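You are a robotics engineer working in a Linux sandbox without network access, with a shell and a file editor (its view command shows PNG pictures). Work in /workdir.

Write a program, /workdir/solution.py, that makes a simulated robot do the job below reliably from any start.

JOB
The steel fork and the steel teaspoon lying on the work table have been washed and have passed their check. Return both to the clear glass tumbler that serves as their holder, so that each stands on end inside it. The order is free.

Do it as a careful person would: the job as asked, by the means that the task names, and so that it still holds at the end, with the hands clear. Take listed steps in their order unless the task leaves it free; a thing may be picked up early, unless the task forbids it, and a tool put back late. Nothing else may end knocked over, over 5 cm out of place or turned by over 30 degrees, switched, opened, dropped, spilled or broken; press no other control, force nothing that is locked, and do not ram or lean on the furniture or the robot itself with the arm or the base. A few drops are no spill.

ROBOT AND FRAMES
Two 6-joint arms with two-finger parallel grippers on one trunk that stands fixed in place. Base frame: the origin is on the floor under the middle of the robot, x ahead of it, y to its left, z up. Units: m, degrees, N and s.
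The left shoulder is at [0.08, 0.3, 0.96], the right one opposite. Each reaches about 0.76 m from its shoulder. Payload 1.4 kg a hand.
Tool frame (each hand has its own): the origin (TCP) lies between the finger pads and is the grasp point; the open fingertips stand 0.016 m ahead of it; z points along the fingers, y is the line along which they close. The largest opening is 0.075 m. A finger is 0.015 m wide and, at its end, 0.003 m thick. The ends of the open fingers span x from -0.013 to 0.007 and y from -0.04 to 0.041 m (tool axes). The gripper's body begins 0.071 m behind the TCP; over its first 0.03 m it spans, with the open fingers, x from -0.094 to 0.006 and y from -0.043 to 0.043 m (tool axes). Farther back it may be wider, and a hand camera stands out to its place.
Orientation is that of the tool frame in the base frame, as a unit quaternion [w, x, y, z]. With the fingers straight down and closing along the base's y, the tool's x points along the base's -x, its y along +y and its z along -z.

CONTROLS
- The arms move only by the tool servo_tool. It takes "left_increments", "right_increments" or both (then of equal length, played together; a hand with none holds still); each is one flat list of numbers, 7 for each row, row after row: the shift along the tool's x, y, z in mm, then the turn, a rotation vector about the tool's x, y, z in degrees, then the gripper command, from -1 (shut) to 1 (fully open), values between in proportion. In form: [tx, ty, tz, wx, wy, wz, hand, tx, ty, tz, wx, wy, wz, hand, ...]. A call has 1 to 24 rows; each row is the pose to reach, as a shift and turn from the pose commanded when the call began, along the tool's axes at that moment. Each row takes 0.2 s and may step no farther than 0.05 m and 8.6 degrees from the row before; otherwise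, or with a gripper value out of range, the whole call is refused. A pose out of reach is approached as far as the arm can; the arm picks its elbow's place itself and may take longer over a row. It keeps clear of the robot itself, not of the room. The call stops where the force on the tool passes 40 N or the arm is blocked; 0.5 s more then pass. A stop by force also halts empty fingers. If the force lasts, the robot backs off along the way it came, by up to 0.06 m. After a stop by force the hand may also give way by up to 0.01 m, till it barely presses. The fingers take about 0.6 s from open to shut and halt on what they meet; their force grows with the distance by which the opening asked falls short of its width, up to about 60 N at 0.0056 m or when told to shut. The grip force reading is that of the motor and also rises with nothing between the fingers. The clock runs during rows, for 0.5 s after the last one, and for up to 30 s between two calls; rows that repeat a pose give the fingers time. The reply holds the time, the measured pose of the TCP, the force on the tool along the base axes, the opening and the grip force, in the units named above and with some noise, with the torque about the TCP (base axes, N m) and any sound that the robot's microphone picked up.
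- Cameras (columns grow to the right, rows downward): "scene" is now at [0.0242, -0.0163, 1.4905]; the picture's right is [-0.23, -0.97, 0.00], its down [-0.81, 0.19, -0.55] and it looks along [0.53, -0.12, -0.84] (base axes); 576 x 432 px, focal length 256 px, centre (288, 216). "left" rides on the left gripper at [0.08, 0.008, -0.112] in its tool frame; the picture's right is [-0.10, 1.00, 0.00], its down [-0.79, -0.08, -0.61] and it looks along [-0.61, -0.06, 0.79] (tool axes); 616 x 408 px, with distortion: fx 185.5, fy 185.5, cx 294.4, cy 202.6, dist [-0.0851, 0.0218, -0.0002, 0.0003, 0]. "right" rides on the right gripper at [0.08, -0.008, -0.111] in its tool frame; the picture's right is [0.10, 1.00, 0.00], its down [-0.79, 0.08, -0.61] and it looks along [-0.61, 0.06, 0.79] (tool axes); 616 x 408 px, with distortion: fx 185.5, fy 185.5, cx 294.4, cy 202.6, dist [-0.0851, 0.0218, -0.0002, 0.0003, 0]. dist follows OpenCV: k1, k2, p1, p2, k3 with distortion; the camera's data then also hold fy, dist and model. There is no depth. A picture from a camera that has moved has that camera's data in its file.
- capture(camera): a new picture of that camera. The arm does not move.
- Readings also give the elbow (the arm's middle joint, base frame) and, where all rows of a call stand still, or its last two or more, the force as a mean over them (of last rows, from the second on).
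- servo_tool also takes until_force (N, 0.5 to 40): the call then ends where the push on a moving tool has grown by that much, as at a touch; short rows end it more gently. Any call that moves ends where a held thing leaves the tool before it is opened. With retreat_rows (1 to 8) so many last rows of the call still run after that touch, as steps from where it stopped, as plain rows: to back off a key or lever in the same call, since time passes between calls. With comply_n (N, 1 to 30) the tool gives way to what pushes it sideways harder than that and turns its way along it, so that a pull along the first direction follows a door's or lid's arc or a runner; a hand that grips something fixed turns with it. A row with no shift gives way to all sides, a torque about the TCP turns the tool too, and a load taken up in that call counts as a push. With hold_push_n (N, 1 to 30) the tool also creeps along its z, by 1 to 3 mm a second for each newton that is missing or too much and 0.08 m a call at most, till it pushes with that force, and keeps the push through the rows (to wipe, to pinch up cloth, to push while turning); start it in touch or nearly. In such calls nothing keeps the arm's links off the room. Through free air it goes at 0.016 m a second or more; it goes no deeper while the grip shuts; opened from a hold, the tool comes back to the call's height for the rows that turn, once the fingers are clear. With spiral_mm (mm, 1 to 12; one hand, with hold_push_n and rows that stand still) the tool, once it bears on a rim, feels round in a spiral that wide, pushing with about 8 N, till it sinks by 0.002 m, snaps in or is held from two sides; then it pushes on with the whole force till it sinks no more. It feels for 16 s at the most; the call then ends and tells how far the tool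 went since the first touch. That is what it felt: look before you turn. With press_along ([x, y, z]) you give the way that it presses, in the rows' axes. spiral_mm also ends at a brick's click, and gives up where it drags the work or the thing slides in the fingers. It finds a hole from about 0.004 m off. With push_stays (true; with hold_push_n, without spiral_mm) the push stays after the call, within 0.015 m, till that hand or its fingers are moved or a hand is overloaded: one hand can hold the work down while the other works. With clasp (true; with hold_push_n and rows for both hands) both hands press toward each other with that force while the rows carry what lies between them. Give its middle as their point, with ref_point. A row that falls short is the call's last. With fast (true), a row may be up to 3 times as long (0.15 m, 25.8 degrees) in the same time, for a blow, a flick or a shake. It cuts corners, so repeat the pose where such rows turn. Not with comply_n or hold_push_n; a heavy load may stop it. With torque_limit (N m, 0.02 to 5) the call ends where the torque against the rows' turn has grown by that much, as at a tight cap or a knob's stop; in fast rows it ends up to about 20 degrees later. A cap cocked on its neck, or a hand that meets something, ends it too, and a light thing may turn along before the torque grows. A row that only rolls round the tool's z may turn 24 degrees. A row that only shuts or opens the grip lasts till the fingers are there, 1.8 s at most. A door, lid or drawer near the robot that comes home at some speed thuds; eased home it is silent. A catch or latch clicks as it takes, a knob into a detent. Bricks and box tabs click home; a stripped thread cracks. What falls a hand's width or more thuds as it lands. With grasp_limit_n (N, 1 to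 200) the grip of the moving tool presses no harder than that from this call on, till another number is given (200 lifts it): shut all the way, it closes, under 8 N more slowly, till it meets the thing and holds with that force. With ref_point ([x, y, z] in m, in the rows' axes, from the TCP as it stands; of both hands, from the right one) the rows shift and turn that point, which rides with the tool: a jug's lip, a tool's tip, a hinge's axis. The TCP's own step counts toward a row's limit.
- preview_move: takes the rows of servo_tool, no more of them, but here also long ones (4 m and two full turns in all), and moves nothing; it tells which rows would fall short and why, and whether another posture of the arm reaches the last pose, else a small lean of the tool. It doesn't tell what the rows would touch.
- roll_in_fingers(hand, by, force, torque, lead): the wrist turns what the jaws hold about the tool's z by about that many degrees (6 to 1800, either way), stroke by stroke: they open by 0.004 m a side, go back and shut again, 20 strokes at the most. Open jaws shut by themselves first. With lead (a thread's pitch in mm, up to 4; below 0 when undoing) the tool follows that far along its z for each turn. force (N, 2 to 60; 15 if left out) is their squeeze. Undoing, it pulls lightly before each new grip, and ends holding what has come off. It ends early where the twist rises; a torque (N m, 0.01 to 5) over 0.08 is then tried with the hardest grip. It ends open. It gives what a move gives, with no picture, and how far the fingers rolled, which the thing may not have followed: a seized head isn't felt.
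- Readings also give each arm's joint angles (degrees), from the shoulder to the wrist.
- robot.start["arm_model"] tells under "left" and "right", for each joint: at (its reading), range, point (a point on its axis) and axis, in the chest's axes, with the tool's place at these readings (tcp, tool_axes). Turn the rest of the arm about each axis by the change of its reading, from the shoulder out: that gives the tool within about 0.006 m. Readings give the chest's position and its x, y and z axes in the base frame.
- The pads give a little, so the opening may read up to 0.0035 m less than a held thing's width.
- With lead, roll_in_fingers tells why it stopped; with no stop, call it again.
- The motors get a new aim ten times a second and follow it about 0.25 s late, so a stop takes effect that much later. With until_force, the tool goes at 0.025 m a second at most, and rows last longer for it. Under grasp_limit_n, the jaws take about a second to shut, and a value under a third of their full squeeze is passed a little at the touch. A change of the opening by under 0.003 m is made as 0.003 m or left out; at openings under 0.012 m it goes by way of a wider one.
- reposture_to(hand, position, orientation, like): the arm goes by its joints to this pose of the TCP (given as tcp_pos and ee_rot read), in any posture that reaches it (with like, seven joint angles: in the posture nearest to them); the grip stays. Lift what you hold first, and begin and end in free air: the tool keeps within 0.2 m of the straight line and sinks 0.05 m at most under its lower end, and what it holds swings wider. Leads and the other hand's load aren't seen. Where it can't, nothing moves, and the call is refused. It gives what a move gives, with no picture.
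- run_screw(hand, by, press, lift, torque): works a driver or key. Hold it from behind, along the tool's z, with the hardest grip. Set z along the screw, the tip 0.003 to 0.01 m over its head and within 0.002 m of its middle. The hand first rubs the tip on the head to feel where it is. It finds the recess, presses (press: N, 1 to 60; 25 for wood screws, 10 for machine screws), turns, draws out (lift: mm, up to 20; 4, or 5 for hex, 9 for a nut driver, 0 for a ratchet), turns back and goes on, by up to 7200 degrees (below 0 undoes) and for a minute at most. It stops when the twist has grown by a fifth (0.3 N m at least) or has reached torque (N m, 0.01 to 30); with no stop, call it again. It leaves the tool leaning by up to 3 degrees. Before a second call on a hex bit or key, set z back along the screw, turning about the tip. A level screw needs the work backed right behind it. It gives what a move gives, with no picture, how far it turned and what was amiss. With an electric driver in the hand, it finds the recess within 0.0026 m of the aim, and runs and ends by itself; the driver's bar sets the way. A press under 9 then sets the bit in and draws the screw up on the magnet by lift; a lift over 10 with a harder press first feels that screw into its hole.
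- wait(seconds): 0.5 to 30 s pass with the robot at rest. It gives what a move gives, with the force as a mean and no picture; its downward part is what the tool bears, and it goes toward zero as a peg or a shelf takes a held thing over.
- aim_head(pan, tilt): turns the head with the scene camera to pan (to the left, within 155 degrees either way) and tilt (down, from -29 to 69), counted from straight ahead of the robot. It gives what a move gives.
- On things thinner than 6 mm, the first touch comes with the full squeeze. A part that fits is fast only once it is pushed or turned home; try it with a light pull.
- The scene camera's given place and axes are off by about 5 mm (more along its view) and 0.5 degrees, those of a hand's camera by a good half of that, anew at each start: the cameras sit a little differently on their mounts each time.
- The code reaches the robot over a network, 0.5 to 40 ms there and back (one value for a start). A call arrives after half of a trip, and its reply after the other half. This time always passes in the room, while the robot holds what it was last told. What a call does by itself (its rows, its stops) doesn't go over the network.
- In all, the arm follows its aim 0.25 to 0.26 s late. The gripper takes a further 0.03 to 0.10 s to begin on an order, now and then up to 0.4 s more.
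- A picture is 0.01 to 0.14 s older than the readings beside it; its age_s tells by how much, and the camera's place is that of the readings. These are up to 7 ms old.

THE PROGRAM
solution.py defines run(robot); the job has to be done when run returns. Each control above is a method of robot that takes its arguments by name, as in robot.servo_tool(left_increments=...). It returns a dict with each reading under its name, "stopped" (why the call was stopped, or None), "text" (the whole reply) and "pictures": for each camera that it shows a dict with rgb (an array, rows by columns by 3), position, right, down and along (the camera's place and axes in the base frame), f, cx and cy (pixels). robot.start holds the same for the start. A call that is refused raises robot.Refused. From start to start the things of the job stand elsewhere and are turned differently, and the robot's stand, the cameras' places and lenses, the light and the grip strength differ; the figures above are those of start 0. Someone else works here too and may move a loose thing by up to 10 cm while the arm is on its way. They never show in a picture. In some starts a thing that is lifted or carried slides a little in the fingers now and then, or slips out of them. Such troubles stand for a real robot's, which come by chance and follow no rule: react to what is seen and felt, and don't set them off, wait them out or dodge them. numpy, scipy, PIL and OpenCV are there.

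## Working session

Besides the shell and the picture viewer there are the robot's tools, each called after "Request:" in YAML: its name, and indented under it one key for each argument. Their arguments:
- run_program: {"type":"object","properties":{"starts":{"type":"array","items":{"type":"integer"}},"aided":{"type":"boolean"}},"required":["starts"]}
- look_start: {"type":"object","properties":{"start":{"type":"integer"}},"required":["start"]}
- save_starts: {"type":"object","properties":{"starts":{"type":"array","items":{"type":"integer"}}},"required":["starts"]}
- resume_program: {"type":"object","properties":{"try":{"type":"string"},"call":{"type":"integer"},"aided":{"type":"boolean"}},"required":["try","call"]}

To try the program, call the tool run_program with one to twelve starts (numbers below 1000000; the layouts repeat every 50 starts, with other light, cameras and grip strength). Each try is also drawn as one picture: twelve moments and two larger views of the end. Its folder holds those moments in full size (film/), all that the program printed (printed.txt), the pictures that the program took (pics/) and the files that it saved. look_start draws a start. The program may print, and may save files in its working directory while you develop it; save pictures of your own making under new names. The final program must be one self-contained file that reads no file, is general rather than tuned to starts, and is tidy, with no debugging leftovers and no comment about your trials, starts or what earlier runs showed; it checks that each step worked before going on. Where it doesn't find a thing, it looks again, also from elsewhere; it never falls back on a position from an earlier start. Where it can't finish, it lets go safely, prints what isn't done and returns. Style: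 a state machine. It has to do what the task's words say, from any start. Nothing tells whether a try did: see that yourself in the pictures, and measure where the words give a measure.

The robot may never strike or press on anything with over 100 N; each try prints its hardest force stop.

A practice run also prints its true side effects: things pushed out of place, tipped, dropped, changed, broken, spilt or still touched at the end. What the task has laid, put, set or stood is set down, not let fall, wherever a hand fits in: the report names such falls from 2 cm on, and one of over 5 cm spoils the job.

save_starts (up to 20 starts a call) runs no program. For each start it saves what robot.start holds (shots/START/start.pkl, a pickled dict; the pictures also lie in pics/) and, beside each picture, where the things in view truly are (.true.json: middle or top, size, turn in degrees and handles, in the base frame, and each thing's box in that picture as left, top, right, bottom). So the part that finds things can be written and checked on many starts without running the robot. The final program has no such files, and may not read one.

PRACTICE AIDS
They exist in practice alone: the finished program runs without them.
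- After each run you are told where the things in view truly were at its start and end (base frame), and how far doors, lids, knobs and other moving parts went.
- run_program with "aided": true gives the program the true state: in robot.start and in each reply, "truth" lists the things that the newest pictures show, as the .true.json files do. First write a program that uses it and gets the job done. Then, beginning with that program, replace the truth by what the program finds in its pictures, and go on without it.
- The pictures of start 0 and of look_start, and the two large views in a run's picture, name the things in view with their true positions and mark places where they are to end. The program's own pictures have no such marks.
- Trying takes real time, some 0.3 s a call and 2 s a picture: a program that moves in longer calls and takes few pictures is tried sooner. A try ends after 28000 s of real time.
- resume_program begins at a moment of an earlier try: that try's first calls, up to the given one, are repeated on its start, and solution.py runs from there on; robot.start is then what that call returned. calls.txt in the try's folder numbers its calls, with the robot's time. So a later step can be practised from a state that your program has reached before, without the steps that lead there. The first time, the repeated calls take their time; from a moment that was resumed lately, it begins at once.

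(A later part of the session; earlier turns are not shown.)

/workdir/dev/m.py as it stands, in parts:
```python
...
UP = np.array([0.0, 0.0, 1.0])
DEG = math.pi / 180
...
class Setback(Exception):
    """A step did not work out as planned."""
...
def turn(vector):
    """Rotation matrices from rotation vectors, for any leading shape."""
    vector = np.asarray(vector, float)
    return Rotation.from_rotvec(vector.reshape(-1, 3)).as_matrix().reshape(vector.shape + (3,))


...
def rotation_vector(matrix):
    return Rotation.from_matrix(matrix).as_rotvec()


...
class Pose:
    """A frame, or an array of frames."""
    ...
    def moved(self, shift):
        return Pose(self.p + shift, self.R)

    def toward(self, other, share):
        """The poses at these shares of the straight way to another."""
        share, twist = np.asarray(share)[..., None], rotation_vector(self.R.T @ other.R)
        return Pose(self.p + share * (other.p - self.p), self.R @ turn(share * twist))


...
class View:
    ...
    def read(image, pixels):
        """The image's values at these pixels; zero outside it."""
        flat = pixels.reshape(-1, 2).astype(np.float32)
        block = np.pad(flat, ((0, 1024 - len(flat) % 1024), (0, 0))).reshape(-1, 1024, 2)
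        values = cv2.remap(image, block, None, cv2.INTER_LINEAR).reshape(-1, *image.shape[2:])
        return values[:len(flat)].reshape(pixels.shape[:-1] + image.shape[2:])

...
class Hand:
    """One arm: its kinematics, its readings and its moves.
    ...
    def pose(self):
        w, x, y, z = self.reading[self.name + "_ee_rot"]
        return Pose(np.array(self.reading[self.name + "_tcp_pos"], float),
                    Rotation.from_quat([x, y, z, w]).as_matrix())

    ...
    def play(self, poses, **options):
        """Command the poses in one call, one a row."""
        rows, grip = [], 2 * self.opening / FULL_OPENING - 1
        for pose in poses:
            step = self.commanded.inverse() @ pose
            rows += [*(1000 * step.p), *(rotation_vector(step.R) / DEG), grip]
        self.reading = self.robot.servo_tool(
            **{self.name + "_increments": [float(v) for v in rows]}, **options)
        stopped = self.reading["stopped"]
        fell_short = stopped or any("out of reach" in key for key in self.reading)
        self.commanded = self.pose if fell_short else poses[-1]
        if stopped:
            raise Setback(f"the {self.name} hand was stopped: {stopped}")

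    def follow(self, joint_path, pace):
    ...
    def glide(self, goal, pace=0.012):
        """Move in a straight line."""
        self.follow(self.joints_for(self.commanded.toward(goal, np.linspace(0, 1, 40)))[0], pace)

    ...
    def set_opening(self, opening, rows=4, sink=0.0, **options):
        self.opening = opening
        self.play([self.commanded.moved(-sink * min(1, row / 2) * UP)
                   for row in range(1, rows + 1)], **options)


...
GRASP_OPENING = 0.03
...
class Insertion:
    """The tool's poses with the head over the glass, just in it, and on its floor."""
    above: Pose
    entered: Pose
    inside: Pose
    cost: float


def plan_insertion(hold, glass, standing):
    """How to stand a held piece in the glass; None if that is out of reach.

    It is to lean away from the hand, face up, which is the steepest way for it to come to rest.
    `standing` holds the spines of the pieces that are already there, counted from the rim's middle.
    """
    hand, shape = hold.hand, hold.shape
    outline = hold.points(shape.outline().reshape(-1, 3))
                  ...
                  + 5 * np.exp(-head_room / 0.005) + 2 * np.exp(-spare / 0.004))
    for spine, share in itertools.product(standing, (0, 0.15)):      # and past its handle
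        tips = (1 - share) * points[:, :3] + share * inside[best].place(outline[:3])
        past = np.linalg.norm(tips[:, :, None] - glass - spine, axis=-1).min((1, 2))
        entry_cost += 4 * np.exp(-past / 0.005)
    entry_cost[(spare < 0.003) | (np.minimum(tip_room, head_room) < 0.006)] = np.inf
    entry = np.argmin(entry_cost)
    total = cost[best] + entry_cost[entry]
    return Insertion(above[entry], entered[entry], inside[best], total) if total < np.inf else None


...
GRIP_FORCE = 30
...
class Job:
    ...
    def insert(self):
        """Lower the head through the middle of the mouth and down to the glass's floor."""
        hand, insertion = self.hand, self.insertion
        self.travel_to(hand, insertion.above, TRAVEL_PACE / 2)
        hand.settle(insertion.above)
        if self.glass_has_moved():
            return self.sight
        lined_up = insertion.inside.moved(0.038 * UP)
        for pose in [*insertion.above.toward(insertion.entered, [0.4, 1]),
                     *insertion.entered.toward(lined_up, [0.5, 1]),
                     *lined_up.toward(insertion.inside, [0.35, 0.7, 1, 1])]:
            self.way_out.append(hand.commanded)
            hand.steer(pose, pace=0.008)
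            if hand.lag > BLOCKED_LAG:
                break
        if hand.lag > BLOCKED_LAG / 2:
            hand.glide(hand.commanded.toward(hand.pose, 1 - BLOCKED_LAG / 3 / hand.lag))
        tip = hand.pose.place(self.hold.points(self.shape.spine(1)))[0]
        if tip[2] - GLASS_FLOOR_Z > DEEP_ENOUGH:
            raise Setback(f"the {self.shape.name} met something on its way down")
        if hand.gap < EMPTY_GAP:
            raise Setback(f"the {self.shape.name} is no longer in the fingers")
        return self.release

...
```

```bash
cd /workdir && grep -v -E "find_lying|find_rim|look |find_standing|/edge|/down" runs/040_start240/trace.txt | cut -c1-140 | sed -n 1,64p
```

```text
rise call 0 t 0   
survey call 2 t 4   
plan call 6 t 12   
      grasp left z [ 0.5   0.43 -0.75] x [-0.87  0.25 -0.43] st 0.078 awk 3.7 lay (array([0.46, 0.09, 0.9 ]), -90) 1.4s
approach call 6 t 12   
      find_near teaspoon 0.57 at [0.634 0.051 0.905] hd -80 err [ 5  7 -2] yaw -79.0 tilt 0 z [0.9, 0.914]
pinch call 9 t 23   
      find_near teaspoon 0.67 at [0.634 0.055 0.908] hd -79 err [ 5 11  1] yaw -79.0 tilt 0 z [0.9, 0.914]
  SETBACK Setback('the teaspoon is not in the fingers')
recover call 19 t 35 gap 0.0  
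survey call 20 t 37   
plan call 24 t 46   
      grasp left z [ 0.62  0.46 -0.63] x [-0.63 -0.18 -0.75] st 0.078 awk 4.5 lay (array([0.49, 0.06, 0.9 ]), -90) 2.9s
approach call 24 t 46   
      find_near teaspoon 0.57 at [0.642 0.05  0.9  ] hd -85 err [ 6  4 -7] yaw -87.0 tilt 18 z [0.896, 0.919]
pinch call 27 t 58   
      find_near teaspoon 0.33 at [0.635 0.067 0.9  ] hd -79 err [-1 21 -7] yaw -87.0 tilt 18 z [0.896, 0.919]
  SETBACK Setback('the teaspoon is not where it was seen')
recover call 37 t 69   
survey call 38 t 73   
plan call 42 t 82   
      grasp left z [ 0.62  0.46 -0.63] x [-0.63 -0.18 -0.75] st 0.058 awk 4.5 lay (array([0.46, 0.09, 0.9 ]), -90) 5.9s
approach call 42 t 82   
      find_near teaspoon 0.64 at [0.643 0.051 0.902] hd -86 err [ 7  5 -5] yaw -87.0 tilt 18 z [0.896, 0.919]
pinch call 45 t 95   
      find_near teaspoon 0.37 at [0.637 0.066 0.901] hd -76 err [ 0 20 -6] yaw -87.0 tilt 12 z [0.897, 0.917]
  SETBACK Setback('the teaspoon is not where it was seen')
recover call 54 t 106   
survey call 55 t 110   
plan call 59 t 119   
      grasp left z [ 0.44  0.53 -0.72] x [-0.78 -0.17 -0.6 ] st 0.078 awk 4.7 lay (array([0.46, 0.09, 0.9 ]), -90) 3.2s
approach call 59 t 119   
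      find_near teaspoon 0.67 at [0.643 0.05  0.902] hd -87 err [ 7  4 -5] yaw -87.0 tilt 18 z [0.896, 0.919]
pinch call 62 t 131   
      find_near teaspoon 0.44 at [0.639 0.056 0.904] hd -85 err [ 3 10 -3] yaw -87.0 tilt 18 z [0.896, 0.919]
      find_near teaspoon 0.37 at [0.643 0.061 0.903] hd -74 err [ 5 15 -4] yaw -88.0 tilt 3 z [0.899, 0.915]
plan call 82 t 160   
      grasp left z [ 0.64  0.26 -0.72] x [-0.77  0.22 -0.6 ] st 0.078 awk 2.7 lay (array([0.49, 0.06, 0.9 ]), -90) 1.4s
approach call 82 t 160   
      find_near teaspoon 0.21 at [0.661 0.01  0.921] hd -60 err [ 23 -36  14] yaw -88.0 tilt 3 z [0.899, 0.915]
plan call 84 t 164   
      grasp left z [ 0.5   0.43 -0.75] x [-0.87  0.25 -0.43] st 0.078 awk 3.7 lay (array([0.46, 0.09, 0.9 ]), -90) 1.9s
approach call 84 t 164   
      find_near teaspoon 0.54 at [0.647 0.05  0.908] hd -84 err [9 4 1] yaw -88.0 tilt 3 z [0.899, 0.915]
plan call 86 t 170   
      grasp left z [ 0.34  0.47 -0.81] x [-0.94  0.17 -0.3 ] st 0.094 awk 3.3 lay (array([0.46, 0.09, 0.9 ]), -90) 3.9s
approach call 86 t 170   
      find_near teaspoon 0.81 at [0.647 0.05  0.903] hd -87 err [ 9  4 -4] yaw -88.0 tilt 3 z [0.899, 0.915]
plan call 88 t 179   
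      grasp left z [ 0.62  0.46 -0.63] x [-0.63 -0.18 -0.75] st 0.058 awk 4.5 lay (array([0.46, 0.09, 0.9 ]), -90) 3.8s
approach call 88 t 179   
      find_near teaspoon 0.75 at [0.647 0.052 0.9  ] hd -87 err [ 9  6 -7] yaw -88.0 tilt 3 z [0.899, 0.915]
pinch call 90 t 188   
      find_near teaspoon 0.45 at [0.641 0.061 0.901] hd -77 err [ 2 15 -6] yaw -88.0 tilt 0 z [0.9, 0.914]
      find_near teaspoon 0.27 at [0.631 0.073 0.901] hd -69 err [-8 27 -6] yaw -88.0 tilt 0 z [0.9, 0.914]
  SETBACK Setback('the teaspoon is not where it was seen')
recover call 111 t 213   
survey call 112 t 218   
scout call 116 t 226   
      sight_rim 0.92 give [ 1.2 -2.7  0.8] glass [4 2]
      sight_rim 0.57 give [ 1.7  4.4 -1.2] glass [ -9 -10]
plan call 124 t 252   
      grasp left z [ 0.5   0.43 -0.75] x [-0.87  0.25 -0.43] st 0.078 awk 3.7 lay (array([0.46, 0.09, 0.9 ]), -90) 1.4s
approach call 124 t 252   
```

```bash
cd /workdir && python dev/ins.py runs/040_start236 37 52 | cut -c1-200; cat > dev/pin.py <<'P'
import sys,pickle,numpy as np
sys.path.insert(0,'dev'); from m import *
np.set_printoptions(precision=1,suppress=True,linewidth=200)
run=sys.argv[1]; a,b=int(sys.argv[2]),int(sys.argv[3])
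L=[x for x in pickle.load(open(run+'/log.pkl','rb')) if x[0]!='mark']; T={}
class R: start=L[0][2]
Hs={h:Hand(R,h) for h in('left','right')}
for n,(k,kw,r) in enumerate(L):
    for t in r.get('truth',[]):
        if 'centre' in t: T[t['name']]=t
    if k!='servo_tool':
        if a<=n<=b: print(n,k)
        continue
    h='left' if 'left_increments' in kw else 'right'; H=Hs[h]
    inc=np.array(kw[h+'_increments']).reshape(-1,7)
    poses=H.commanded@Pose(inc[:,:3]/1000,turn(inc[:,3:6]*DEG)); H.reading=r
    H.commanded=H.pose if r['stopped'] or any('out of reach' in a for a in r) else poses[-1]
    if a<=n<=b:
        t=T[sys.argv[4]]
        print(n,len(inc),'cmd',(H.commanded.p-[0,0,.9])*1000,'read',(H.pose.p-[0,0,.9])*1000,'rot',rotation_vector(H.commanded.R.T@H.pose.R)/DEG,'el',r[h+'_joint angles'][3],'F',np.round(r[h+'_wrist_force']),'w',round(r[h+'_width']*1000,1),t['centre'][:2],t['tilt'])
P
python dev/pin.py runs/040_start236 27 35 teaspoon; python dev/pin.py runs/040_start236 64 77 teaspoon
```

```text
38 r d [ 23. -30.  26.] q [38.  61.1 -5.1] rows 14 tcp [-117.   -0.  216.] pitch 4 F [11.  4.  2.] w 6.7 g [ 0.783 -0.016] | t c [-101.    4.  163.] tilt 82 z [1.005, 1.146]
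39 r d [ 75. -31.  14.] q [ 56.7  40.2 -19.5] rows 14 tcp [-38. -18. 233.] pitch -13 F [-12.  -4.  -3.] w 6.7 g [ 0.783 -0.016] | t c [-12. -11. 182.] tilt 99 z [1.024, 1.164]
40 r d [ 3. -3. -5.] q [ 56.9  40.1 -19.5] rows 2 tcp [-36. -20. 231.] pitch -13 F [2. 1. 2.] w 6.5 g [ 0.783 -0.016] | t c [-10. -14. 179.] tilt 98 z [1.021, 1.162]
42 r d [  1.  -0. -23.] q [ 57.9  45.8 -24.7] rows 6 tcp [-32. -20. 192.] pitch -11 F [ 0. -1. -0.] w 6.5 g [ 0.783 -0.016] | t c [ -6. -13. 139.] tilt 97 z [0.981, 1.122]
43 r d [ -4.  -1. -15.] q [ 57.8  51.  -29. ] rows 6 tcp [-32. -21. 166.] pitch -10 F [10.  4.  0.] w 6.5 g [ 0.783 -0.016] | t c [ -7. -15. 112.] tilt 96 z [0.954, 1.095]
44 r d [4. 3. 1.] q [ 57.9  40.6 -14.1] rows 12 tcp [-33. -21. 191.] pitch -6 F [-10.  -3.  -2.] w 6.5 g [ 0.783 -0.016] | t c [-12. -18. 139.] tilt 92 z [0.981, 1.121]
45 r d [  2.   3. -30.] q [66.6 28.4 -2.3] rows 17 tcp [-17.  -5. 135.] pitch 3 F [ 0.  0. -3.] w 6.5 g [ 0.776 -0.024] | t c [-11.  -9.  74.] tilt 83 z [0.915, 1.056]
46 r d [-14. -10.  49.] q [ 59.2  36.3 -11.5] rows 9 tcp [-25. -11. 200.] pitch -6 F [12.  5.  2.] w 6.5 g [ 0.776 -0.024] | t c [ -4.  -8. 146.] tilt 92 z [0.987, 1.128]
47 r d [-4. -3. -2.] q [ 55.9  50.7 -28.6] rows 10 tcp [-29. -15. 191.] pitch -12 F [ 9.  4. -1.] w 6.5 g [ 0.776 -0.024] | t c [ -2.  -7. 139.] tilt 98 z [0.98, 1.121]
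48 r d [ 3.  0. 16.] q [ 55.3  45.5 -25.1] rows 5 tcp [-31. -15. 229.] pitch -14 F [4. 2. 1.] w 6.5 g [ 0.776 -0.024] | t c [ -3.  -8. 179.] tilt 101 z [1.02, 1.161]
49 r d [-2. -0. 23.] q [ 55.   40.7 -20.5] rows 5 tcp [-34. -17. 254.] pitch -15 F [-11.  -3.  -3.] w 6.5 g [ 0.776 -0.024] | t c [ -6.  -9. 204.] tilt 101 z [1.046, 1.186]
50 r d [ -49. -136.  307.] q [36.5 60.1 72.4] rows 23 tcp [-284. -125.   54.] pitch 79 F [-4. -2. -0.] w 6.5 g [ 0.776 -0.024] | t c [-283. -157.   37.] tilt 9 z [0.938, 0.961]
51 r d [  1.   1. -28.] q [36.9 66.1 66.6] rows 7 tcp [-283. -125.   25.] pitch 79 F [1. 1. 0.] w 6.5 g [ 0.776 -0.024]
52 r d [ 0.  0. -4.] q [37.  67.1 65.8] rows 2 tcp [-284. -125.   20.] pitch 79 F [3. 1. 2.] w 6.5 g [ 0.776 -0.024]
27 15 cmd [ 489.7 -160.1   47.9] read [ 489.2 -162.3   50.7] rot [ 0.5 -0.3  0.4] el 62.2 F [-9. -5. -3.] w 30.2 [0.49, -0.184] 5
28 capture
29 2 cmd [ 491.1 -148.7   45.1] read [ 490.5 -150.2   47.7] rot [ 0.3 -0.3  0.2] el 59.8 F [-10.  -4.  -4.] w 30.2 [0.49, -0.184] 5
30 7 cmd [ 490.6 -150.9   21.6] read [ 489.4 -150.8   23. ] rot [-0.4 -0.   0.3] el 64.9 F [5. 2. 3.] w 30.2 [0.49, -0.184] 5
31 2 cmd [ 490.6 -150.9   17.6] read [ 489.5 -150.7   22.7] rot [-0.2  0.   0.3] el 65.3 F [8. 5. 5.] w 30.2 [0.49, -0.184] 5
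32 1 cmd [ 490.6 -150.9   20.2] read [ 489.4 -151.    22.7] rot [-0.2  0.   0.3] el 65.4 F [1. 0. 2.] w 30.2 [0.49, -0.184] 5
33 capture
34 5 cmd [ 490.6 -150.9   18.5] read [ 488.5 -151.8   21.9] rot [ 0.  -0.1  0.1] el 66.6 F [-3. -1.  0.] w 6.5 [0.489, -0.184] 4
35 6 cmd [ 490.6 -150.9   47.9] read [ 490.4 -151.4   51.2] rot [ 0.4 -0.2  0.2] el 59.7 F [-6. -3. -2.] w 6.5 [0.491, -0.183] 5
64 15 cmd [ 493.8 -157.4   48.6] read [ 493.9 -158.4   64.8] rot [ 2.8 -0.7  0.5] el 64.2 F [1. 0. 1.] w 29.6 [0.494, -0.181] 5
65 capture
66 3 cmd [ 496.5 -147.3   33.6] read [ 498.4 -148.    53.9] rot [ 3.  -1.   0.1] el 64.4 F [3. 2. 3.] w 29.6 [0.494, -0.181] 5
67 2 cmd [ 494.8 -147.7   33.6] read [ 497.6 -148.2   51.1] rot [ 2.8 -0.9  0.1] el 65.0 F [4. 2. 3.] w 29.6 [0.494, -0.181] 5
68 3 cmd [ 496.6 -148.4   22.2] read [ 500.  -147.4   42.9] rot [ 3.2 -1.   0.1] el 66.7 F [ 0. -1.  2.] w 29.6 [0.494, -0.181] 5
69 2 cmd [ 496.6 -148.4   18.2] read [ 499.8 -147.7   37.2] rot [ 3.  -1.   0.1] el 67.8 F [ 0. -1.  2.] w 29.6 [0.494, -0.181] 5
70 2 cmd [ 496.6 -148.4   14.2] read [ 499.7 -147.4   33.7] rot [ 2.9 -1.   0.1] el 68.6 F [1. 0. 1.] w 29.6 [0.494, -0.181] 5
71 2 cmd [ 496.6 -148.4   10.2] read [ 499.8 -146.9   30.6] rot [ 3.  -1.   0.1] el 69.2 F [1. 1. 2.] w 29.6 [0.494, -0.181] 5
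72 2 cmd [ 496.6 -148.4    6.2] read [ 500.6 -146.7   26.5] rot [ 3.2 -1.   0.1] el 70.1 F [ 0. -0.  1.] w 29.6 [0.494, -0.181] 5
73 2 cmd [ 496.6 -148.4    2.2] read [ 501.  -146.7   25.8] rot [ 3.2 -1.1  0.1] el 70.4 F [5. 2. 6.] w 29.6 [0.494, -0.181] 5
74 4 cmd [ 496.6 -148.4   23.3] read [ 498.5 -147.3   38.2] rot [ 2.8 -0.9  0.1] el 67.5 F [-6. -3. -2.] w 29.6 [0.494, -0.181] 5
75 capture
76 5 cmd [ 496.6 -148.4   21.6] read [ 498.4 -147.5   38.7] rot [ 2.5 -0.8  0.2] el 67.1 F [-4. -2. -2.] w 0.0 [0.494, -0.181] 5
77 6 cmd [ 496.6 -148.4   48.6] read [ 496.5 -148.4   64.2] rot [ 2.5 -0.8  0.2] el 61.5 F [-10.  -4.  -4.] w 0.0 [0.494, -0.181] 5
```

```bash
cd /workdir && python dev/pin.py runs/040_start236 39 50 teaspoon | cut -c1-150; python - <<'P'
import pickle,numpy as np
np.set_printoptions(precision=1,suppress=True,linewidth=200)
L=[x for x in pickle.load(open('/workdir/runs/040_start236/log.pkl','rb')) if x[0]!='mark']
for n in (43,44,45): print(n,L[n][2]['time'],L[n][2]['right_joint angles'],[k for k in L[n][2] if not k.startswith(('left','right'))])
print(np.array(L[45][1]['right_increments']).reshape(-1,7)[[0,4,8,12,16]])
print([l for l in L[45][2]['text'].split('\n') if not l.startswith(('left','right','chest','head','truth'))][:6])
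P
```

```text
39 14 cmd [748.1 -36.5 240.2] read [745.4 -33.6 244.9] rot [-0.5 -0.7 -0.3] el 40.2 F [-12.  -4.  -3.] w 6.7 [0.771, -0.027] 99
40 2 cmd [750.8 -39.4 235.4] read [747.  -36.5 242.7] rot [-0.4 -0.5 -0.3] el 40.1 F [2. 1. 2.] w 6.5 [0.773, -0.03] 98
41 capture
42 6 cmd [751.9 -39.4 212.1] read [751.3 -35.8 203.6] rot [-0.3  1.  -0.3] el 45.8 F [ 0. -1. -0.] w 6.5 [0.777, -0.029] 97
43 6 cmd [748.7 -40.2 196.6] read [750.6 -37.1 177.7] rot [-0.2  1.7 -0.3] el 51.0 F [10.  4.  0.] w 6.5 [0.776, -0.031] 96
44 12 cmd [752.8 -37.  198.2] read [749.7 -36.8 203.3] rot [ 0.  -0.6 -0.1] el 40.6 F [-10.  -3.  -2.] w 6.5 [0.771, -0.034] 92
45 17 cmd [759.1 -29.5 147.3] read [759.1 -29.5 147.3] rot [0. 0. 0.] el 28.4 F [ 0.  0. -3.] w 6.5 [0.765, -0.033] 83
46 9 cmd [752.8 -37.  198.2] read [751.2 -35.5 212.1] rot [-0.1 -1.  -0.1] el 36.3 F [12.  5.  2.] w 6.5 [0.772, -0.032] 92
47 10 cmd [748.7 -40.2 196.6] read [746.9 -38.7 203. ] rot [-0.  -0.1 -0.1] el 50.7 F [ 9.  4. -1.] w 6.5 [0.774, -0.031] 98
48 5 cmd [751.9 -39.4 212.1] read [744.5 -39.4 241. ] rot [ 0.  -2.4 -0.1] el 45.5 F [4. 2. 1.] w 6.5 [0.773, -0.032] 101
49 5 cmd [750.8 -39.4 235.4] read [742. -41. 266.] rot [ 0.1 -2.9 -0.1] el 40.7 F [-11.  -3.  -3.] w 6.5 [0.77, -0.033] 101
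50 23 cmd [ 490.6 -150.9   47.9] read [ 492.4 -149.4   66.4] rot [ 3.2 -1.3  0.7] el 60.1 F [-4. -2. -0.] w 6.5 [0.493, -0.181] 9
43 81.3 [20.6, 57.8, 0.0, 51.0, -29.0, 88.8, -0.1] ['stopped', 'text', 'time', 'chest position', 'chest axes', 'head pan, tilt', 'truth', 'pictures']
44 84.2 [20.7, 57.9, 0.0, 40.6, -14.1, 89.1, 0.0] ['stopped', 'text', 'time', 'chest position', 'chest axes', 'head pan, tilt', 'truth', 'pictures']
45 88.0 [20.9, 66.6, 0.0, 28.4, -2.3, 88.8, 0.3] ['stopped', 'text', 'time', 'chest position', 'chest axes', 'head pan, tilt', 'stops so far', 'stopped in row 17 (right hand)', 'truth', 'pictures']
[[ 1.2  0.1  0.3  0.   0.3  0.  -1. ]
 [ 9.7  0.7  2.5  0.   2.4  0.  -1. ]
 [15.9  1.2  4.2  0.   3.9  0.  -1. ]
 [20.3  1.5  5.3  0.   5.   0.  -1. ]
 [29.4  2.2  4.1 -0.   7.   0.  -1. ]]
['time: 88.0', 'stops so far: 1, the hardest at 40 N', 'stopped in row 17 (right hand): the force on the tool passed its limit at 40 N (the readings are from after the stop); the commanded pose is now the measured one']
```

```bash
cd /workdir && cat dev/m.py > solution.py && cat >> solution.py <<'P'

def run(robot):
    np.set_printoptions(precision=1,suppress=True)
    H=Hand(robot,'right'); H.opening=0
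    def show(t): r=H.reading; print(t,(H.pose.p-H.commanded.p)*1000,rotation_vector(H.commanded.R.T@H.pose.R)/DEG,r['right_width'],r['right_finger_force'],r['stopped'],r['time'])
    goal=Pose(np.array([0.4906,-0.1509,0.9479]),H.pose.R@turn(-np.array([3.2,-1.3,0.7])*DEG))
    H.commanded=goal; show('start')
    x,y,z,w=Rotation.from_matrix(goal.R).as_quat()
    H.reading=robot.reposture_to(hand='right',position=goal.p.tolist(),orientation=[w,x,y,z]); show('re')
    H.glide(goal.moved(0.03*UP)); show('up')
    H.glide(goal); show('down')
    H.reading=robot.reposture_to(hand='right',position=goal.p.tolist(),orientation=[w,x,y,z]); show('re')
    H.glide(goal.moved(0.03*UP)); show('up')
    H.glide(goal); show('down')
P
```

```text
(no output)
```

Request:
resume_program:
  try: "040_start236"
  call: 50
  aided: true

```text
start 236: the program ran to its end; ended at 110 s after 6 calls; force stops 1, the hardest at 40 N; side effects: teaspoon is still touched; picture: runs/041_start236/film.png
truly, at the start (base frame, m): fork middle [0.535, 0.141, 0.911], turned 45.0 degrees; tumbler top [0.783, -0.016, 0.912], turned -98.0 degrees; teaspoon middle [0.588, -0.132, 0.907], turned -31.0 degrees; utensil drawer middle [0.606, -0.5, 0.768], slid to 0.0 (shut 0.0, open 0.34); cutlery drawer middle [0.606, 0.077, 0.768], slid to 0.0 (shut 0.0, open 0.34)
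truly, at the end (base frame, m): fork middle [0.535, 0.141, 0.911], turned 45.0 degrees; tumbler top [0.776, -0.024, 0.912], turned -100.0 degrees; teaspoon middle [0.489, -0.183, 0.926], turned -90.0 degrees; cutlery drawer middle [0.606, 0.077, 0.768], slid to 0.0 (shut 0.0, open 0.34); tumbler middle [0.776, -0.024, 0.946], turned -100.0 degrees; utensil drawer middle [0.606, -0.5, 0.768], slid to 0.0 (shut 0.0, open 0.34); wire clamp lever middle [0.841, -0.363, 0.982], turned to -0.0 degrees (shut 0.0, open 155.0); heap of mustard middle [0.795, -0.456, 0.927]; little mustard dish middle [0.795, -0.457, 0.918], turned -91.0 degrees; clip-top mustard jar middle [0.85, -0.399, 0.957], turned -76.0 degrees; wooden jar lid middle [0.85, -0.4, 1.021], turned to -0.0 degrees (shut 0.0, open 125.0)
truly, parts that move: utensil drawer slides from 0 (shut) to 340 (open) mm: 0 at the start, 0 to 0 on the way, 0 at the end; cutlery drawer slides from 0 (shut) to 340 (open) mm: 0 at the start, 0 to 0 on the way, 0 at the end; wire clamp lever turns from 0 (shut) to 155 (open) degrees: -0 at the start, -0 to -0 on the way, -0 at the end; wooden jar lid turns from 0 (shut) to 125 (open) degrees: -0 at the start, -0 to -0 on the way, -0 at the end
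start [ 1.8  1.8 18.3] [ 3.2 -1.3  0.7] 0.0065 43.2 None 101.2
re [-0.7 -1.2  1.3] [ 0.1 -0.1  0.4] 0.0065 43.7 None 102.0
up [-0.2  0.1  2.6] [ 0.2 -0.2  0.2] 0.0065 43.5 None 104.0
down [-0.2 -0.1 -5.7] [-1.   0.5  0.2] 0.0065 43.3 None 105.9
re [-0.2 -0.1 -5.6] [-1.   0.5  0.2] 0.0065 43.4 None 106.6
up [-0.7 -0.5  1.1] [ 0.2 -0.1  0.1] 0.0065 43.0 None 108.5
down [-0.4 -0.  -6. ] [-1.1  0.4  0.1] 0.0065 43.1 None 110.5
```

```bash
cd /workdir && python - <<'P'
def sub(f,a,b):
    t=open(f).read(); assert t.count(a)==1,(f,a); open(f,'w').write(t.replace(a,b))
sub('src/30_arm.py','''        stopped = self.reading["stopped"]
        fell_short = stopped or any("out of reach" in key for key in self.reading)
        self.commanded = self.pose if fell_short else poses[-1]
        if stopped:
            raise Setback(f"the {self.name} hand was stopped: {stopped}")
''','''        self.commanded, stopped = poses[-1], self.reading["stopped"]
        if stopped or any("out of reach" in key for key in self.reading):
            self.stay()
        if stopped:
            raise Setback(f"the {self.name} hand was stopped: {stopped}")

    def stay(self):
        """Command the present pose outright, so that the next rows count from a known one."""
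        self.commanded = self.pose
        x, y, z, w = Rotation.from_matrix(self.commanded.R).as_quat().tolist()
        self.reading = self.robot.reposture_to(
            hand=self.name, position=self.commanded.p.tolist(), orientation=[w, x, y, z],
            like=self.reading[self.name + "_joint angles"])
''')
sub('src/40_plan.py','''    """The tool's poses with the head over the glass, just in it, and on its floor."""
    above: Pose
    entered: Pose
    inside: Pose
    cost: float
''','''    """The tool's poses with the head over the glass, just in it, and on its floor."""
    above: Pose
    entered: Pose
    inside: Pose
    across: np.ndarray      # the level part of the head's way from the mouth to the floor
    cost: float

    def steps(self):
        """The way down, on which the head crosses the glass early, while it is still high."""
        share = np.array([0.2, 0.4, 0.6, 0.8, 1, 1])
        lead = np.minimum(share / 0.4, 1) - share
        return [*self.above.toward(self.entered, [0.4, 1]),
                *self.entered.toward(self.inside, share).moved(lead[:, None] * self.across)]
''')
sub('src/40_plan.py','''    return Insertion(above[entry], entered[entry], inside[best], total) if total < np.inf else None
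''','''    if total == np.inf:
        return None
    return Insertion(above[entry], entered[entry], inside[best], spots[best] - spots[entry], total)
''')
sub('src/50_job.py','''        lined_up = insertion.inside.moved(0.038 * UP)
        for pose in [*insertion.above.toward(insertion.entered, [0.4, 1]),
                     *insertion.entered.toward(lined_up, [0.5, 1]),
                     *lined_up.toward(insertion.inside, [0.35, 0.7, 1, 1])]:
''','''        for pose in insertion.steps():
''')
P
sh dev/build.sh; awk 'length>100' dev/m.py; grep -E "^(insert|release)|sight_rim" runs/040_start236/trace.txt | cut -c1-130; python dev/ins.py runs/040_start236 240 322 | awk '{print}' | grep " g \[" | cut -c1-190 | awk 'BEGIN{p=""} {match($0,/g \[[^]]*\]/); g=substr($0,RSTART,RLENGTH); if(g!=p){print l; print $0}; p=g; l=$0}' | uniq | head -20
```

```text
      sight_rim 0.70 give [-0.5  6.8  2.4] glass [-16  -4]
insert call 37 t 70 gap 6.5 true-model(ahead,left,up) [ 1 -2 -4] z [1.006, 1.14] tilt 67 lag 8 cost 3.3
      sight_rim 0.59 give [0.2 6.8 1.2] glass [-21  -3]
insert call 268 t 480 gap 6.3 true-model(ahead,left,up) [ 0 -1 -2] z [0.995, 1.12] tilt 56 lag -10 cost 1.6
release call 282 t 505 gap 6.3 true-model(ahead,left,up) [ 7 -1 -1] z [0.912, 1.051] tilt 75 lag -5 
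      sight_rim 0.80 give [ 1.2  2.5 -1.2] glass [-14   1]
insert call 302 t 552 gap 8.2 true-model(ahead,left,up) [-9  6 -4] z [0.989, 1.168] tilt 59 lag 1 cost 3.6
release call 314 t 576 gap 8.2 true-model(ahead,left,up) [ 0  4 -7] z [0.91, 1.107] tilt 83 lag 0 

240 r d [-0.  0.  0.] q [37.8 61.4 81.2] rows 1 tcp [-288. -138.   36.] pitch 90 F [-4. -2. -2.] w 30.0 g [ 0.776 -0.024]
277 r d [ -5.   1. -11.] q [ 55.3  50.7 -19.7] rows 6 tcp [-34.  -9. 160.] pitch -4 F [-3. -2. -1.] w 6.3 g [ 0.776 -0.024] | t c [-15.  -7. 107.] tilt 81 z [0.949, 1.089]
278 r d [ -3.   1. -17.] q [ 56.3  44.5 -10.3] rows 12 tcp [-30.  -6. 161.] pitch 0 F [-5. -2. -0.] w 6.3 g [ 0.77  -0.026] | t c [-13.  -7. 110.] tilt 77 z [0.952, 1.091]
279 r d [ -0.  -0. -16.] q [ 56.8  47.9 -12.3] rows 9 tcp [-25.  -4. 134.] pitch 2 F [-2. -1. -0.] w 6.3 g [ 0.765 -0.028] | t c [-9. -6. 82.] tilt 75 z [0.924, 1.063]
308 l d [ -4.   2. -16.] q [ 58.1  50.6 -34.5] rows 6 tcp [-34.  18. 188.] pitch -16 F [ 6. -3. -1.] w 8.2 g [ 0.765 -0.028] | t c [13.  2. 55.] tilt 54 z [0.906, 1.029] | f c [-20.  16. 145
309 l d [ 7. -4. -7.] q [ 58.7  41.6 -21.6] rows 10 tcp [-29.  14. 204.] pitch -11 F [-10.   5.  -3.] w 8.2 g [ 0.762 -0.026] | t c [13.  3. 55.] tilt 54 z [0.906, 1.029] | f c [-17.  14. 16
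310 l d [  6.  -6. -31.] q [67.9 24.  -7.1] rows 19 tcp [-14.   7. 178.] pitch -5 F [-7.  2. -1.] w 8.2 g [ 0.759 -0.024] | t c [13.  2. 55.] tilt 54 z [0.906, 1.029] | f c [ -7.   9. 134.] 
311 l d [  3.  -1. -18.] q [68.4 28.1 -9.6] rows 5 tcp [-10.   1. 146.] pitch -3 F [-10.   6.  -2.] w 8.2 g [ 0.757 -0.022] | t c [15. -2. 56.] tilt 57 z [0.905, 1.032] | f c [ -3.   6. 102.
```

```bash
cd /workdir && python dev/pin.py runs/040_start240 8 19 teaspoon | cut -c1-150;  python dev/pin.py runs/040_start240 26 37 teaspoon | cut -c1-150; grep -v -E "find_lying|find_rim|look |find_standing|/edge|/down" runs/040_start240/trace.txt | cut -c1-140 | sed -n 65,100p; ls runs/040_start240/pics | grep png | head -12 | tr '\n' ' '
```

```text
8 17 cmd [629.1  55.8  47. ] read [627.4  59.5  53.5] rot [-0.4  0.1 -0.7] el 48.2 F [-5.  3. -1.] w 30.4 [0.629, 0.044] 0
9 capture
10 2 cmd [629.8  58.7  40.6] read [630.   58.   48.7] rot [-0.7 -0.2 -0.2] el 49.2 F [-11.   4.  -2.] w 30.4 [0.629, 0.044] 0
11 3 cmd [627.9  63.1  38.9] read [627.6  62.5  38.7] rot [ 0.2  0.3 -0.3] el 51.3 F [ 2. -2.  2.] w 30.4 [0.629, 0.044] 0
12 3 cmd [628.4  63.   47.2] read [628.   62.9  44. ] rot [ 0.2  0.3 -0.3] el 49.7 F [-10.   4.  -3.] w 30.4 [0.629, 0.044] 0
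13 6 cmd [628.1  62.4  25. ] read [627.9  62.7  27.7] rot [ 0.   0.2 -0.4] el 54.2 F [-3.  1.  1.] w 30.4 [0.629, 0.044] 0
14 2 cmd [628.1  62.4  21. ] read [628.   62.4  24.9] rot [ 0.   0.2 -0.4] el 55.0 F [ 1. -1.  2.] w 30.4 [0.629, 0.044] 0
15 2 cmd [628.1  62.4  17. ] read [628.7  62.2  22.9] rot [-0.2  0.  -0.3] el 55.6 F [ 2. -1.  2.] w 30.4 [0.629, 0.044] 0
16 1 cmd [628.1  62.4  20.4] read [628.7  62.4  23.1] rot [-0.2  0.  -0.3] el 55.5 F [-1.  1. -1.] w 30.4 [0.629, 0.044] 0
17 capture
18 5 cmd [628.1  62.4  14.4] read [631.7  61.4  23. ] rot [-1.5 -0.4  0.2] el 57.2 F [ 0. -1.  1.] w 0.0 [0.636, 0.046] 18
19 6 cmd [628.1  62.4  47. ] read [628.5  62.8  45.8] rot [-0.3  0.3  0. ] el 50.3 F [-5.  3. -2.] w 0.0 [0.636, 0.046] 18
26 17 cmd [637.2  61.5  47.4] read [637.5  63.1  54.8] rot [-0.6 -0.3  0.1] el 45.2 F [-8.  3. -1.] w 30.1 [0.636, 0.046] 18
27 capture
28 6 cmd [635.9  63.1  40. ] read [636.1  64.6  31.2] rot [ 0.7  0.7 -0.3] el 52.8 F [11. -2.  2.] w 30.1 [0.636, 0.046] 18
29 3 cmd [636.   63.3  56.2] read [636.   64.6  41.2] rot [ 0.6  0.7 -0.5] el 50.4 F [ 2.  0. -2.] w 30.1 [0.636, 0.046] 18
30 2 cmd [636.2  63.4  62.4] read [637.1  64.3  51. ] rot [ 0.4  0.4 -0.3] el 48.0 F [-1.  1. -3.] w 30.1 [0.636, 0.046] 18
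31 10 cmd [636.2  64.7  21.5] read [636.6  64.8  20.7] rot [ 0.1  0.1 -0.1] el 56.7 F [ 4. -1.  1.] w 30.1 [0.636, 0.046] 18
32 2 cmd [636.2  64.7  17.5] read [636.3  65.1  17.7] rot [ 0.1  0.1 -0.1] el 57.5 F [ 2. -1. -0.] w 30.1 [0.636, 0.046] 18
33 2 cmd [636.2  64.7  13.5] read [636.4  65.2  14.9] rot [ 0.1 -0.  -0. ] el 58.3 F [ 2. -1.  1.] w 30.1 [0.636, 0.046] 18
34 1 cmd [636.2  64.7   9.5] read [636.   65.1  11.5] rot [ 0.  -0.1 -0. ] el 59.3 F [ 3. -1.  1.] w 30.1 [0.636, 0.046] 18
35 1 cmd [636.2  64.7   5.5] read [637.2  64.6  11.1] rot [-0.2 -0.4  0.2] el 59.6 F [ 4. -2.  2.] w 30.1 [0.636, 0.046] 18
36 1 cmd [636.2  64.7   8.6] read [636.8  64.   11.1] rot [-0.  -0.4  0.1] el 59.6 F [ 3. -0.  1.] w 30.1 [0.636, 0.046] 18
37 capture
      find_near teaspoon 0.82 at [0.647 0.047 0.904] hd -87 err [ 8  1 -3] yaw -88.0 tilt 0 z [0.9, 0.914]
plan call 127 t 262   
      grasp left z [ 0.44  0.53 -0.72] x [-0.78 -0.17 -0.6 ] st 0.094 awk 4.7 lay (array([0.49, 0.06, 0.9 ]), -90) 3.8s
approach call 127 t 262   
      find_near teaspoon 0.82 at [0.646 0.052 0.9  ] hd -87 err [ 7  6 -7] yaw -88.0 tilt 0 z [0.9, 0.914]
pinch call 129 t 269   
      find_near teaspoon 0.45 at [0.64  0.061 0.909] hd -81 err [ 1 15  2] yaw -88.0 tilt 0 z [0.9, 0.914]
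      find_near teaspoon 0.35 at [0.641 0.069 0.902] hd -67 err [ 2 23 -5] yaw -88.0 tilt 0 z [0.9, 0.914]
      find_near teaspoon 0.16 at [0.641 0.059 0.904] hd -67 err [ 2 13 -3] yaw -88.0 tilt 0 z [0.9, 0.914]
plan call 157 t 310   
      grasp left z [ 0.77  0.   -0.64] x [-0.64  0.   -0.77] st 0.094 awk 2.2 lay (array([0.49, 0.15, 0.9 ]), 45) 4.4s
approach call 157 t 310   
      find_near teaspoon 0.09 at [0.699 0.022 0.929] hd 137 err [ 60 -24  22] yaw -88.0 tilt 0 z [0.9, 0.914]
  SETBACK Setback('the teaspoon is not where it was seen')
recover call 159 t 317   
survey call 159 t 317   
scout call 163 t 329   
      sight_rim 0.90 give [ 1.1 -2.6  0. ] glass [3 2]
plan call 166 t 340   
      grasp right z [-0.57 -0.55 -0.6 ] x [ 0.69  0.07 -0.72] st 0.058 awk 5.2 lay (array([0.46, 0.15, 0.9 ]), 135) 4.3s
approach call 166 t 340   
      find_near teaspoon 0.08 at [ 0.764 -0.444  0.914] hd 124 err [ 125 -490    7] yaw -88.0 tilt 0 z [0.9, 0.914]
  SETBACK Setback('the teaspoon is not where it was seen')
recover call 169 t 351   
survey call 169 t 351   
scout call 173 t 361   
      sight_rim 0.91 give [ 1.1 -2.8  0.6] glass [5 1]
plan call 176 t 372   
      grasp right z [-0.57 -0.55 -0.6 ] x [ 0.69  0.07 -0.72] st 0.078 awk 5.2 lay (array([0.46, 0.15, 0.9 ]), 135) 4.5s
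approach call 176 t 372   
      find_near teaspoon 0.34 at [ 0.72  -0.479  0.93 ] hd 135 err [  81 -525   23] yaw -88.0 tilt 0 z [0.9, 0.914]
plan call 178 t 382   
      grasp right z [-0.77 -0.22 -0.6 ] x [ 0.64 -0.26 -0.72] st 0.058 awk 3.3 lay (array([0.43, 0.03, 0.9 ]), -105) 4.6s
approach call 178 t 382   
      find_near teaspoon 0.40 at [ 0.755 -0.456  0.933] hd 144 err [ 116 -502   26] yaw -88.0 tilt 0 z [0.9, 0.914]
plan call 180 t 391   
000_left.png 000_right.png 000_scene.png 007_scene.png 011_left.png 021_left.png 030_scene.png 034_left.png 046_left.png 053_scene.png 057_left.png 068_left.png 
```

```bash
cd /workdir && python - <<'P'
import cv2,numpy as np
d='runs/040_start240/pics/'
ims=[cv2.imread(d+f) for f in('011_left.png','021_left.png','034_left.png','046_left.png')]
ims=[cv2.resize(i[60:380,100:500],None,fx=1.5,fy=1.5,interpolation=cv2.INTER_CUBIC) for i in ims]
cv2.imwrite('dev/v.png',np.vstack([np.hstack(ims[:2]),np.hstack(ims[2:])]))
P
```

```text
(no output)
```

View /workdir/dev/v.png

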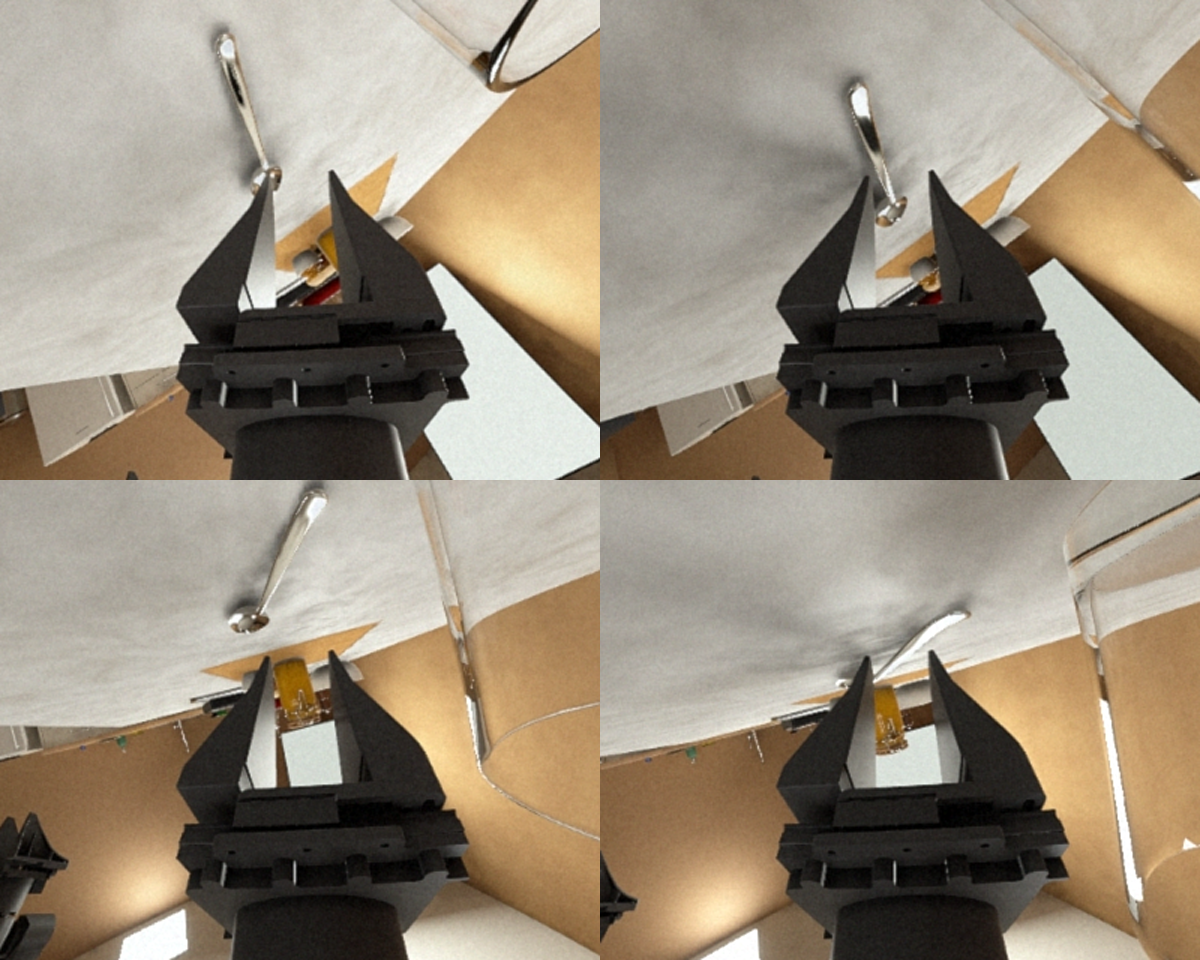

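```bash
cd /workdir && cat > dev/t52.py <<'P'
import re,glob,numpy as np
np.set_printoptions(precision=2,suppress=True,linewidth=200)
look=[];pin=[]
for f in sorted(glob.glob('runs/0*/trace.txt')):
    if int(f[5:8])<12: continue
    g=None;state=None;L=open(f).read().split('\n')
    for i,l in enumerate(L):
        m=re.match(r'\s+grasp (\w+) z \[(.*?)\] x \[(.*?)\] st (\S+) awk (\S+) lay (\S+)',l)
        if m:
            z=np.array(m[2].split(),float);x=np.array(m[3].split(),float);y=np.cross(z,x)
            g=dict(cam=1000*(-0.128*z[2]+0.08*x[2]),bank=np.degrees(np.arcsin(abs(y[2]))),carry=m[6]!='None',awk=float(m[5]),st=float(m[4]),tilt=np.degrees(np.arcsin(x[2])))
        if l and l[0]!=' ': state=l.split()[0]
        m=re.match(r'\s+find_near (\w+) (\S+) at .* hd (\S+) err \[(.*?)\] yaw (\S+) tilt (\S+)',l)
        if m and g and int(m[6])<20:
            e=np.array(m[4].split(),float)
            if np.hypot(*e[:2])<45: look.append((state=='pinch',g['cam'],float(m[2]),abs((float(m[3])-float(m[5])+180)%360-180)))
        if l.startswith('pinch') and g:
            rest=[k for k in L[i+1:] if k and (k[0]!=' ' or 'SETBACK' in k)][:1]
            if rest and (rest[0].startswith(('lay','sight')) or 'not in the fingers' in rest[0]) and '236' not in f: pin.append((g['bank'],g['tilt'],g['st'],'not in the' not in rest[0]))
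look=np.array(look);pin=np.array(pin)
for p in(0,1):
    for a,b in((0,30),(30,45),(45,60),(60,75),(75,90),(90,200)):
        q=look[(look[:,0]==p)&(look[:,1]>=a)&(look[:,1]<b)]
        if len(q): print('touch' if p else 'hover',a,b,len(q),'score',np.percentile(q[:,2],[0,10,50]),'hd err',np.percentile(q[:,3],[50,90,100]))
for a,b in((0,5),(5,12),(12,21),(21,28),(28,35),(35,60)):
    q=pin[(pin[:,0]>=a)&(pin[:,0]<b)]; print('bank',a,b,len(q),int((1-q[:,3]).sum()),q[q[:,3]==0][:,:3].tolist()[:6] if 0 else '')
print(pin[pin[:,0]>21])
P
python dev/t52.py
```

```text
hover 0 30 3 score [0.57 0.58 0.64] hd err [1.  1.8 2. ]
hover 30 45 6 score [0.21 0.42 0.68] hd err [ 4.5 17.  28. ]
hover 45 60 4 score [0.7  0.74 0.82] hd err [2.  3.4 4. ]
hover 60 75 18 score [-0.09  0.56  0.72] hd err [ 2.   3.3 10. ]
hover 75 90 5 score [0.51 0.58 0.72] hd err [2.  3.2 4. ]
hover 90 200 247 score [-0.05  0.68  0.83] hd err [2. 3. 5.]
touch 0 30 4 score [0.27 0.29 0.35] hd err [11.  16.6 19. ]
touch 30 45 7 score [0.16 0.27 0.39] hd err [ 7. 21. 21.]
touch 45 60 4 score [0.61 0.64 0.76] hd err [2.5 3.7 4. ]
touch 60 75 12 score [0.67 0.67 0.72] hd err [1.5 3.  3. ]
touch 75 90 2 score [0.72 0.72 0.74] hd err [0. 0. 0.]
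touch 90 200 252 score [0.36 0.69 0.8 ] hd err [2. 3. 6.]
bank 0 5 164 0 
bank 5 12 53 1 
bank 12 21 5 0 
bank 21 28 0 0 
bank 28 35 4 2 
bank 35 60 0 0 
[[ 29.97 -17.46   0.08   1.  ]
 [ 29.83 -34.06   0.08   1.  ]
 [ 29.97 -17.46   0.09   0.  ]
 [ 29.94 -25.47   0.08   0.  ]]
```

```bash
cd /workdir && cat dev/m.py > solution.py && cat >> solution.py <<'P'

def run(robot):
    np.set_printoptions(precision=1,suppress=True)
    H=Hand(robot,'left'); H.opening=GRASP_OPENING
    def show(t): r=H.reading; print(t,(H.pose.p-[0,0,.9])*1000,r['left_width'],r['left_wrist_force'],r['stopped'],[(x['centre'],x['tilt']) for x in r['truth'] if x['name']=='teaspoon'])
    show('start')
    H.set_opening(0.0,rows=5,sink=0.014,grasp_limit_n=GRIP_FORCE); show('shut')
    H.glide(H.commanded.moved(0.04*UP)); show('up')
P
```

```text
(no output)
```

Request:
resume_program:
  try: "040_start240"
  call: 17
  aided: true

```text
start 240: the program ran to its end; ended at 35 s after 2 calls; force stops 0; side effects: teaspoon is still touched; picture: runs/042_start240/film.png
truly, at the start (base frame, m): fork middle [0.441, 0.306, 0.911], turned 3.0 degrees; tumbler top [0.646, 0.183, 0.912], turned -47.0 degrees; teaspoon middle [0.629, 0.044, 0.907], turned -79.0 degrees; utensil drawer middle [0.556, -0.4, 0.768], slid to 0.0 (shut 0.0, open 0.34)
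truly, at the end (base frame, m): teaspoon middle [0.628, 0.046, 0.935], turned -91.0 degrees; tumbler middle [0.646, 0.183, 0.946], turned -47.0 degrees; cutlery drawer middle [0.556, 0.177, 0.768], slid to 0.0 (shut 0.0, open 0.34); wire clamp lever middle [0.791, -0.263, 0.982], turned to -0.0 degrees (shut 0.0, open 155.0); red checked tea towel middle [0.84, 0.356, 0.901], its own corners [[0.602, 0.424, 0.901], [0.604, 0.419, 0.903], [1.061, 0.44, 0.903], [1.063, 0.442, 0.901]], 54% lying open; wire clamp bow middle [0.792, -0.267, 1.021], slid to 0.0015 (shut 0.0, open 0.009); clip-top mustard jar middle [0.8, -0.299, 0.957], turned -76.0 degrees; wooden jar lid middle [0.8, -0.3, 1.021], turned to -0.0 degrees (shut 0.0, open 125.0); burlap cloth middle [0.814, -0.321, 0.901], its own corners [[0.617, -0.214, 0.901], [0.767, -0.541, 0.901], [1.012, -0.428, 0.901], [0.865, -0.1, 0.901]], 100% lying open; heap of mustard middle [0.745, -0.356, 0.927]; little mustard dish middle [0.745, -0.357, 0.918], turned -91.0 degrees; utensil drawer middle [0.556, -0.4, 0.768], slid to 0.0 (shut 0.0, open 0.34)
truly, parts that move: utensil drawer slides from 0 (shut) to 340 (open) mm: 0 at the start, 0 to 0 on the way, 0 at the end; cutlery drawer slides from 0 (shut) to 340 (open) mm: 0 at the start, 0 to 0 on the way, 0 at the end; wire clamp lever turns from 0 (shut) to 155 (open) degrees: -0 at the start, -0 to -0 on the way, -0 at the end; wooden jar lid turns from 0 (shut) to 125 (open) degrees: -0 at the start, -0 to -0 on the way, -0 at the end; wire clamp bow slides from 0 (shut) to 9 (open) mm: 1.5 at the start, 1.5 to 1.5 on the way, 1.5 at the end
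start [628.8  62.4  23.1] 0.0304 [-1.0, -0.1, -0.1] None [([0.629, 0.044, 0.907], 0)]
shut [630.9  60.6  14.2] 0.0019 [7.7, -3.4, 3.1] None [([0.632, 0.044, 0.91], 55)]
up [626.8  62.4  40.3] 0.0019 [-6.4, 3.2, -4.6] None [([0.628, 0.046, 0.935], 56)]
```

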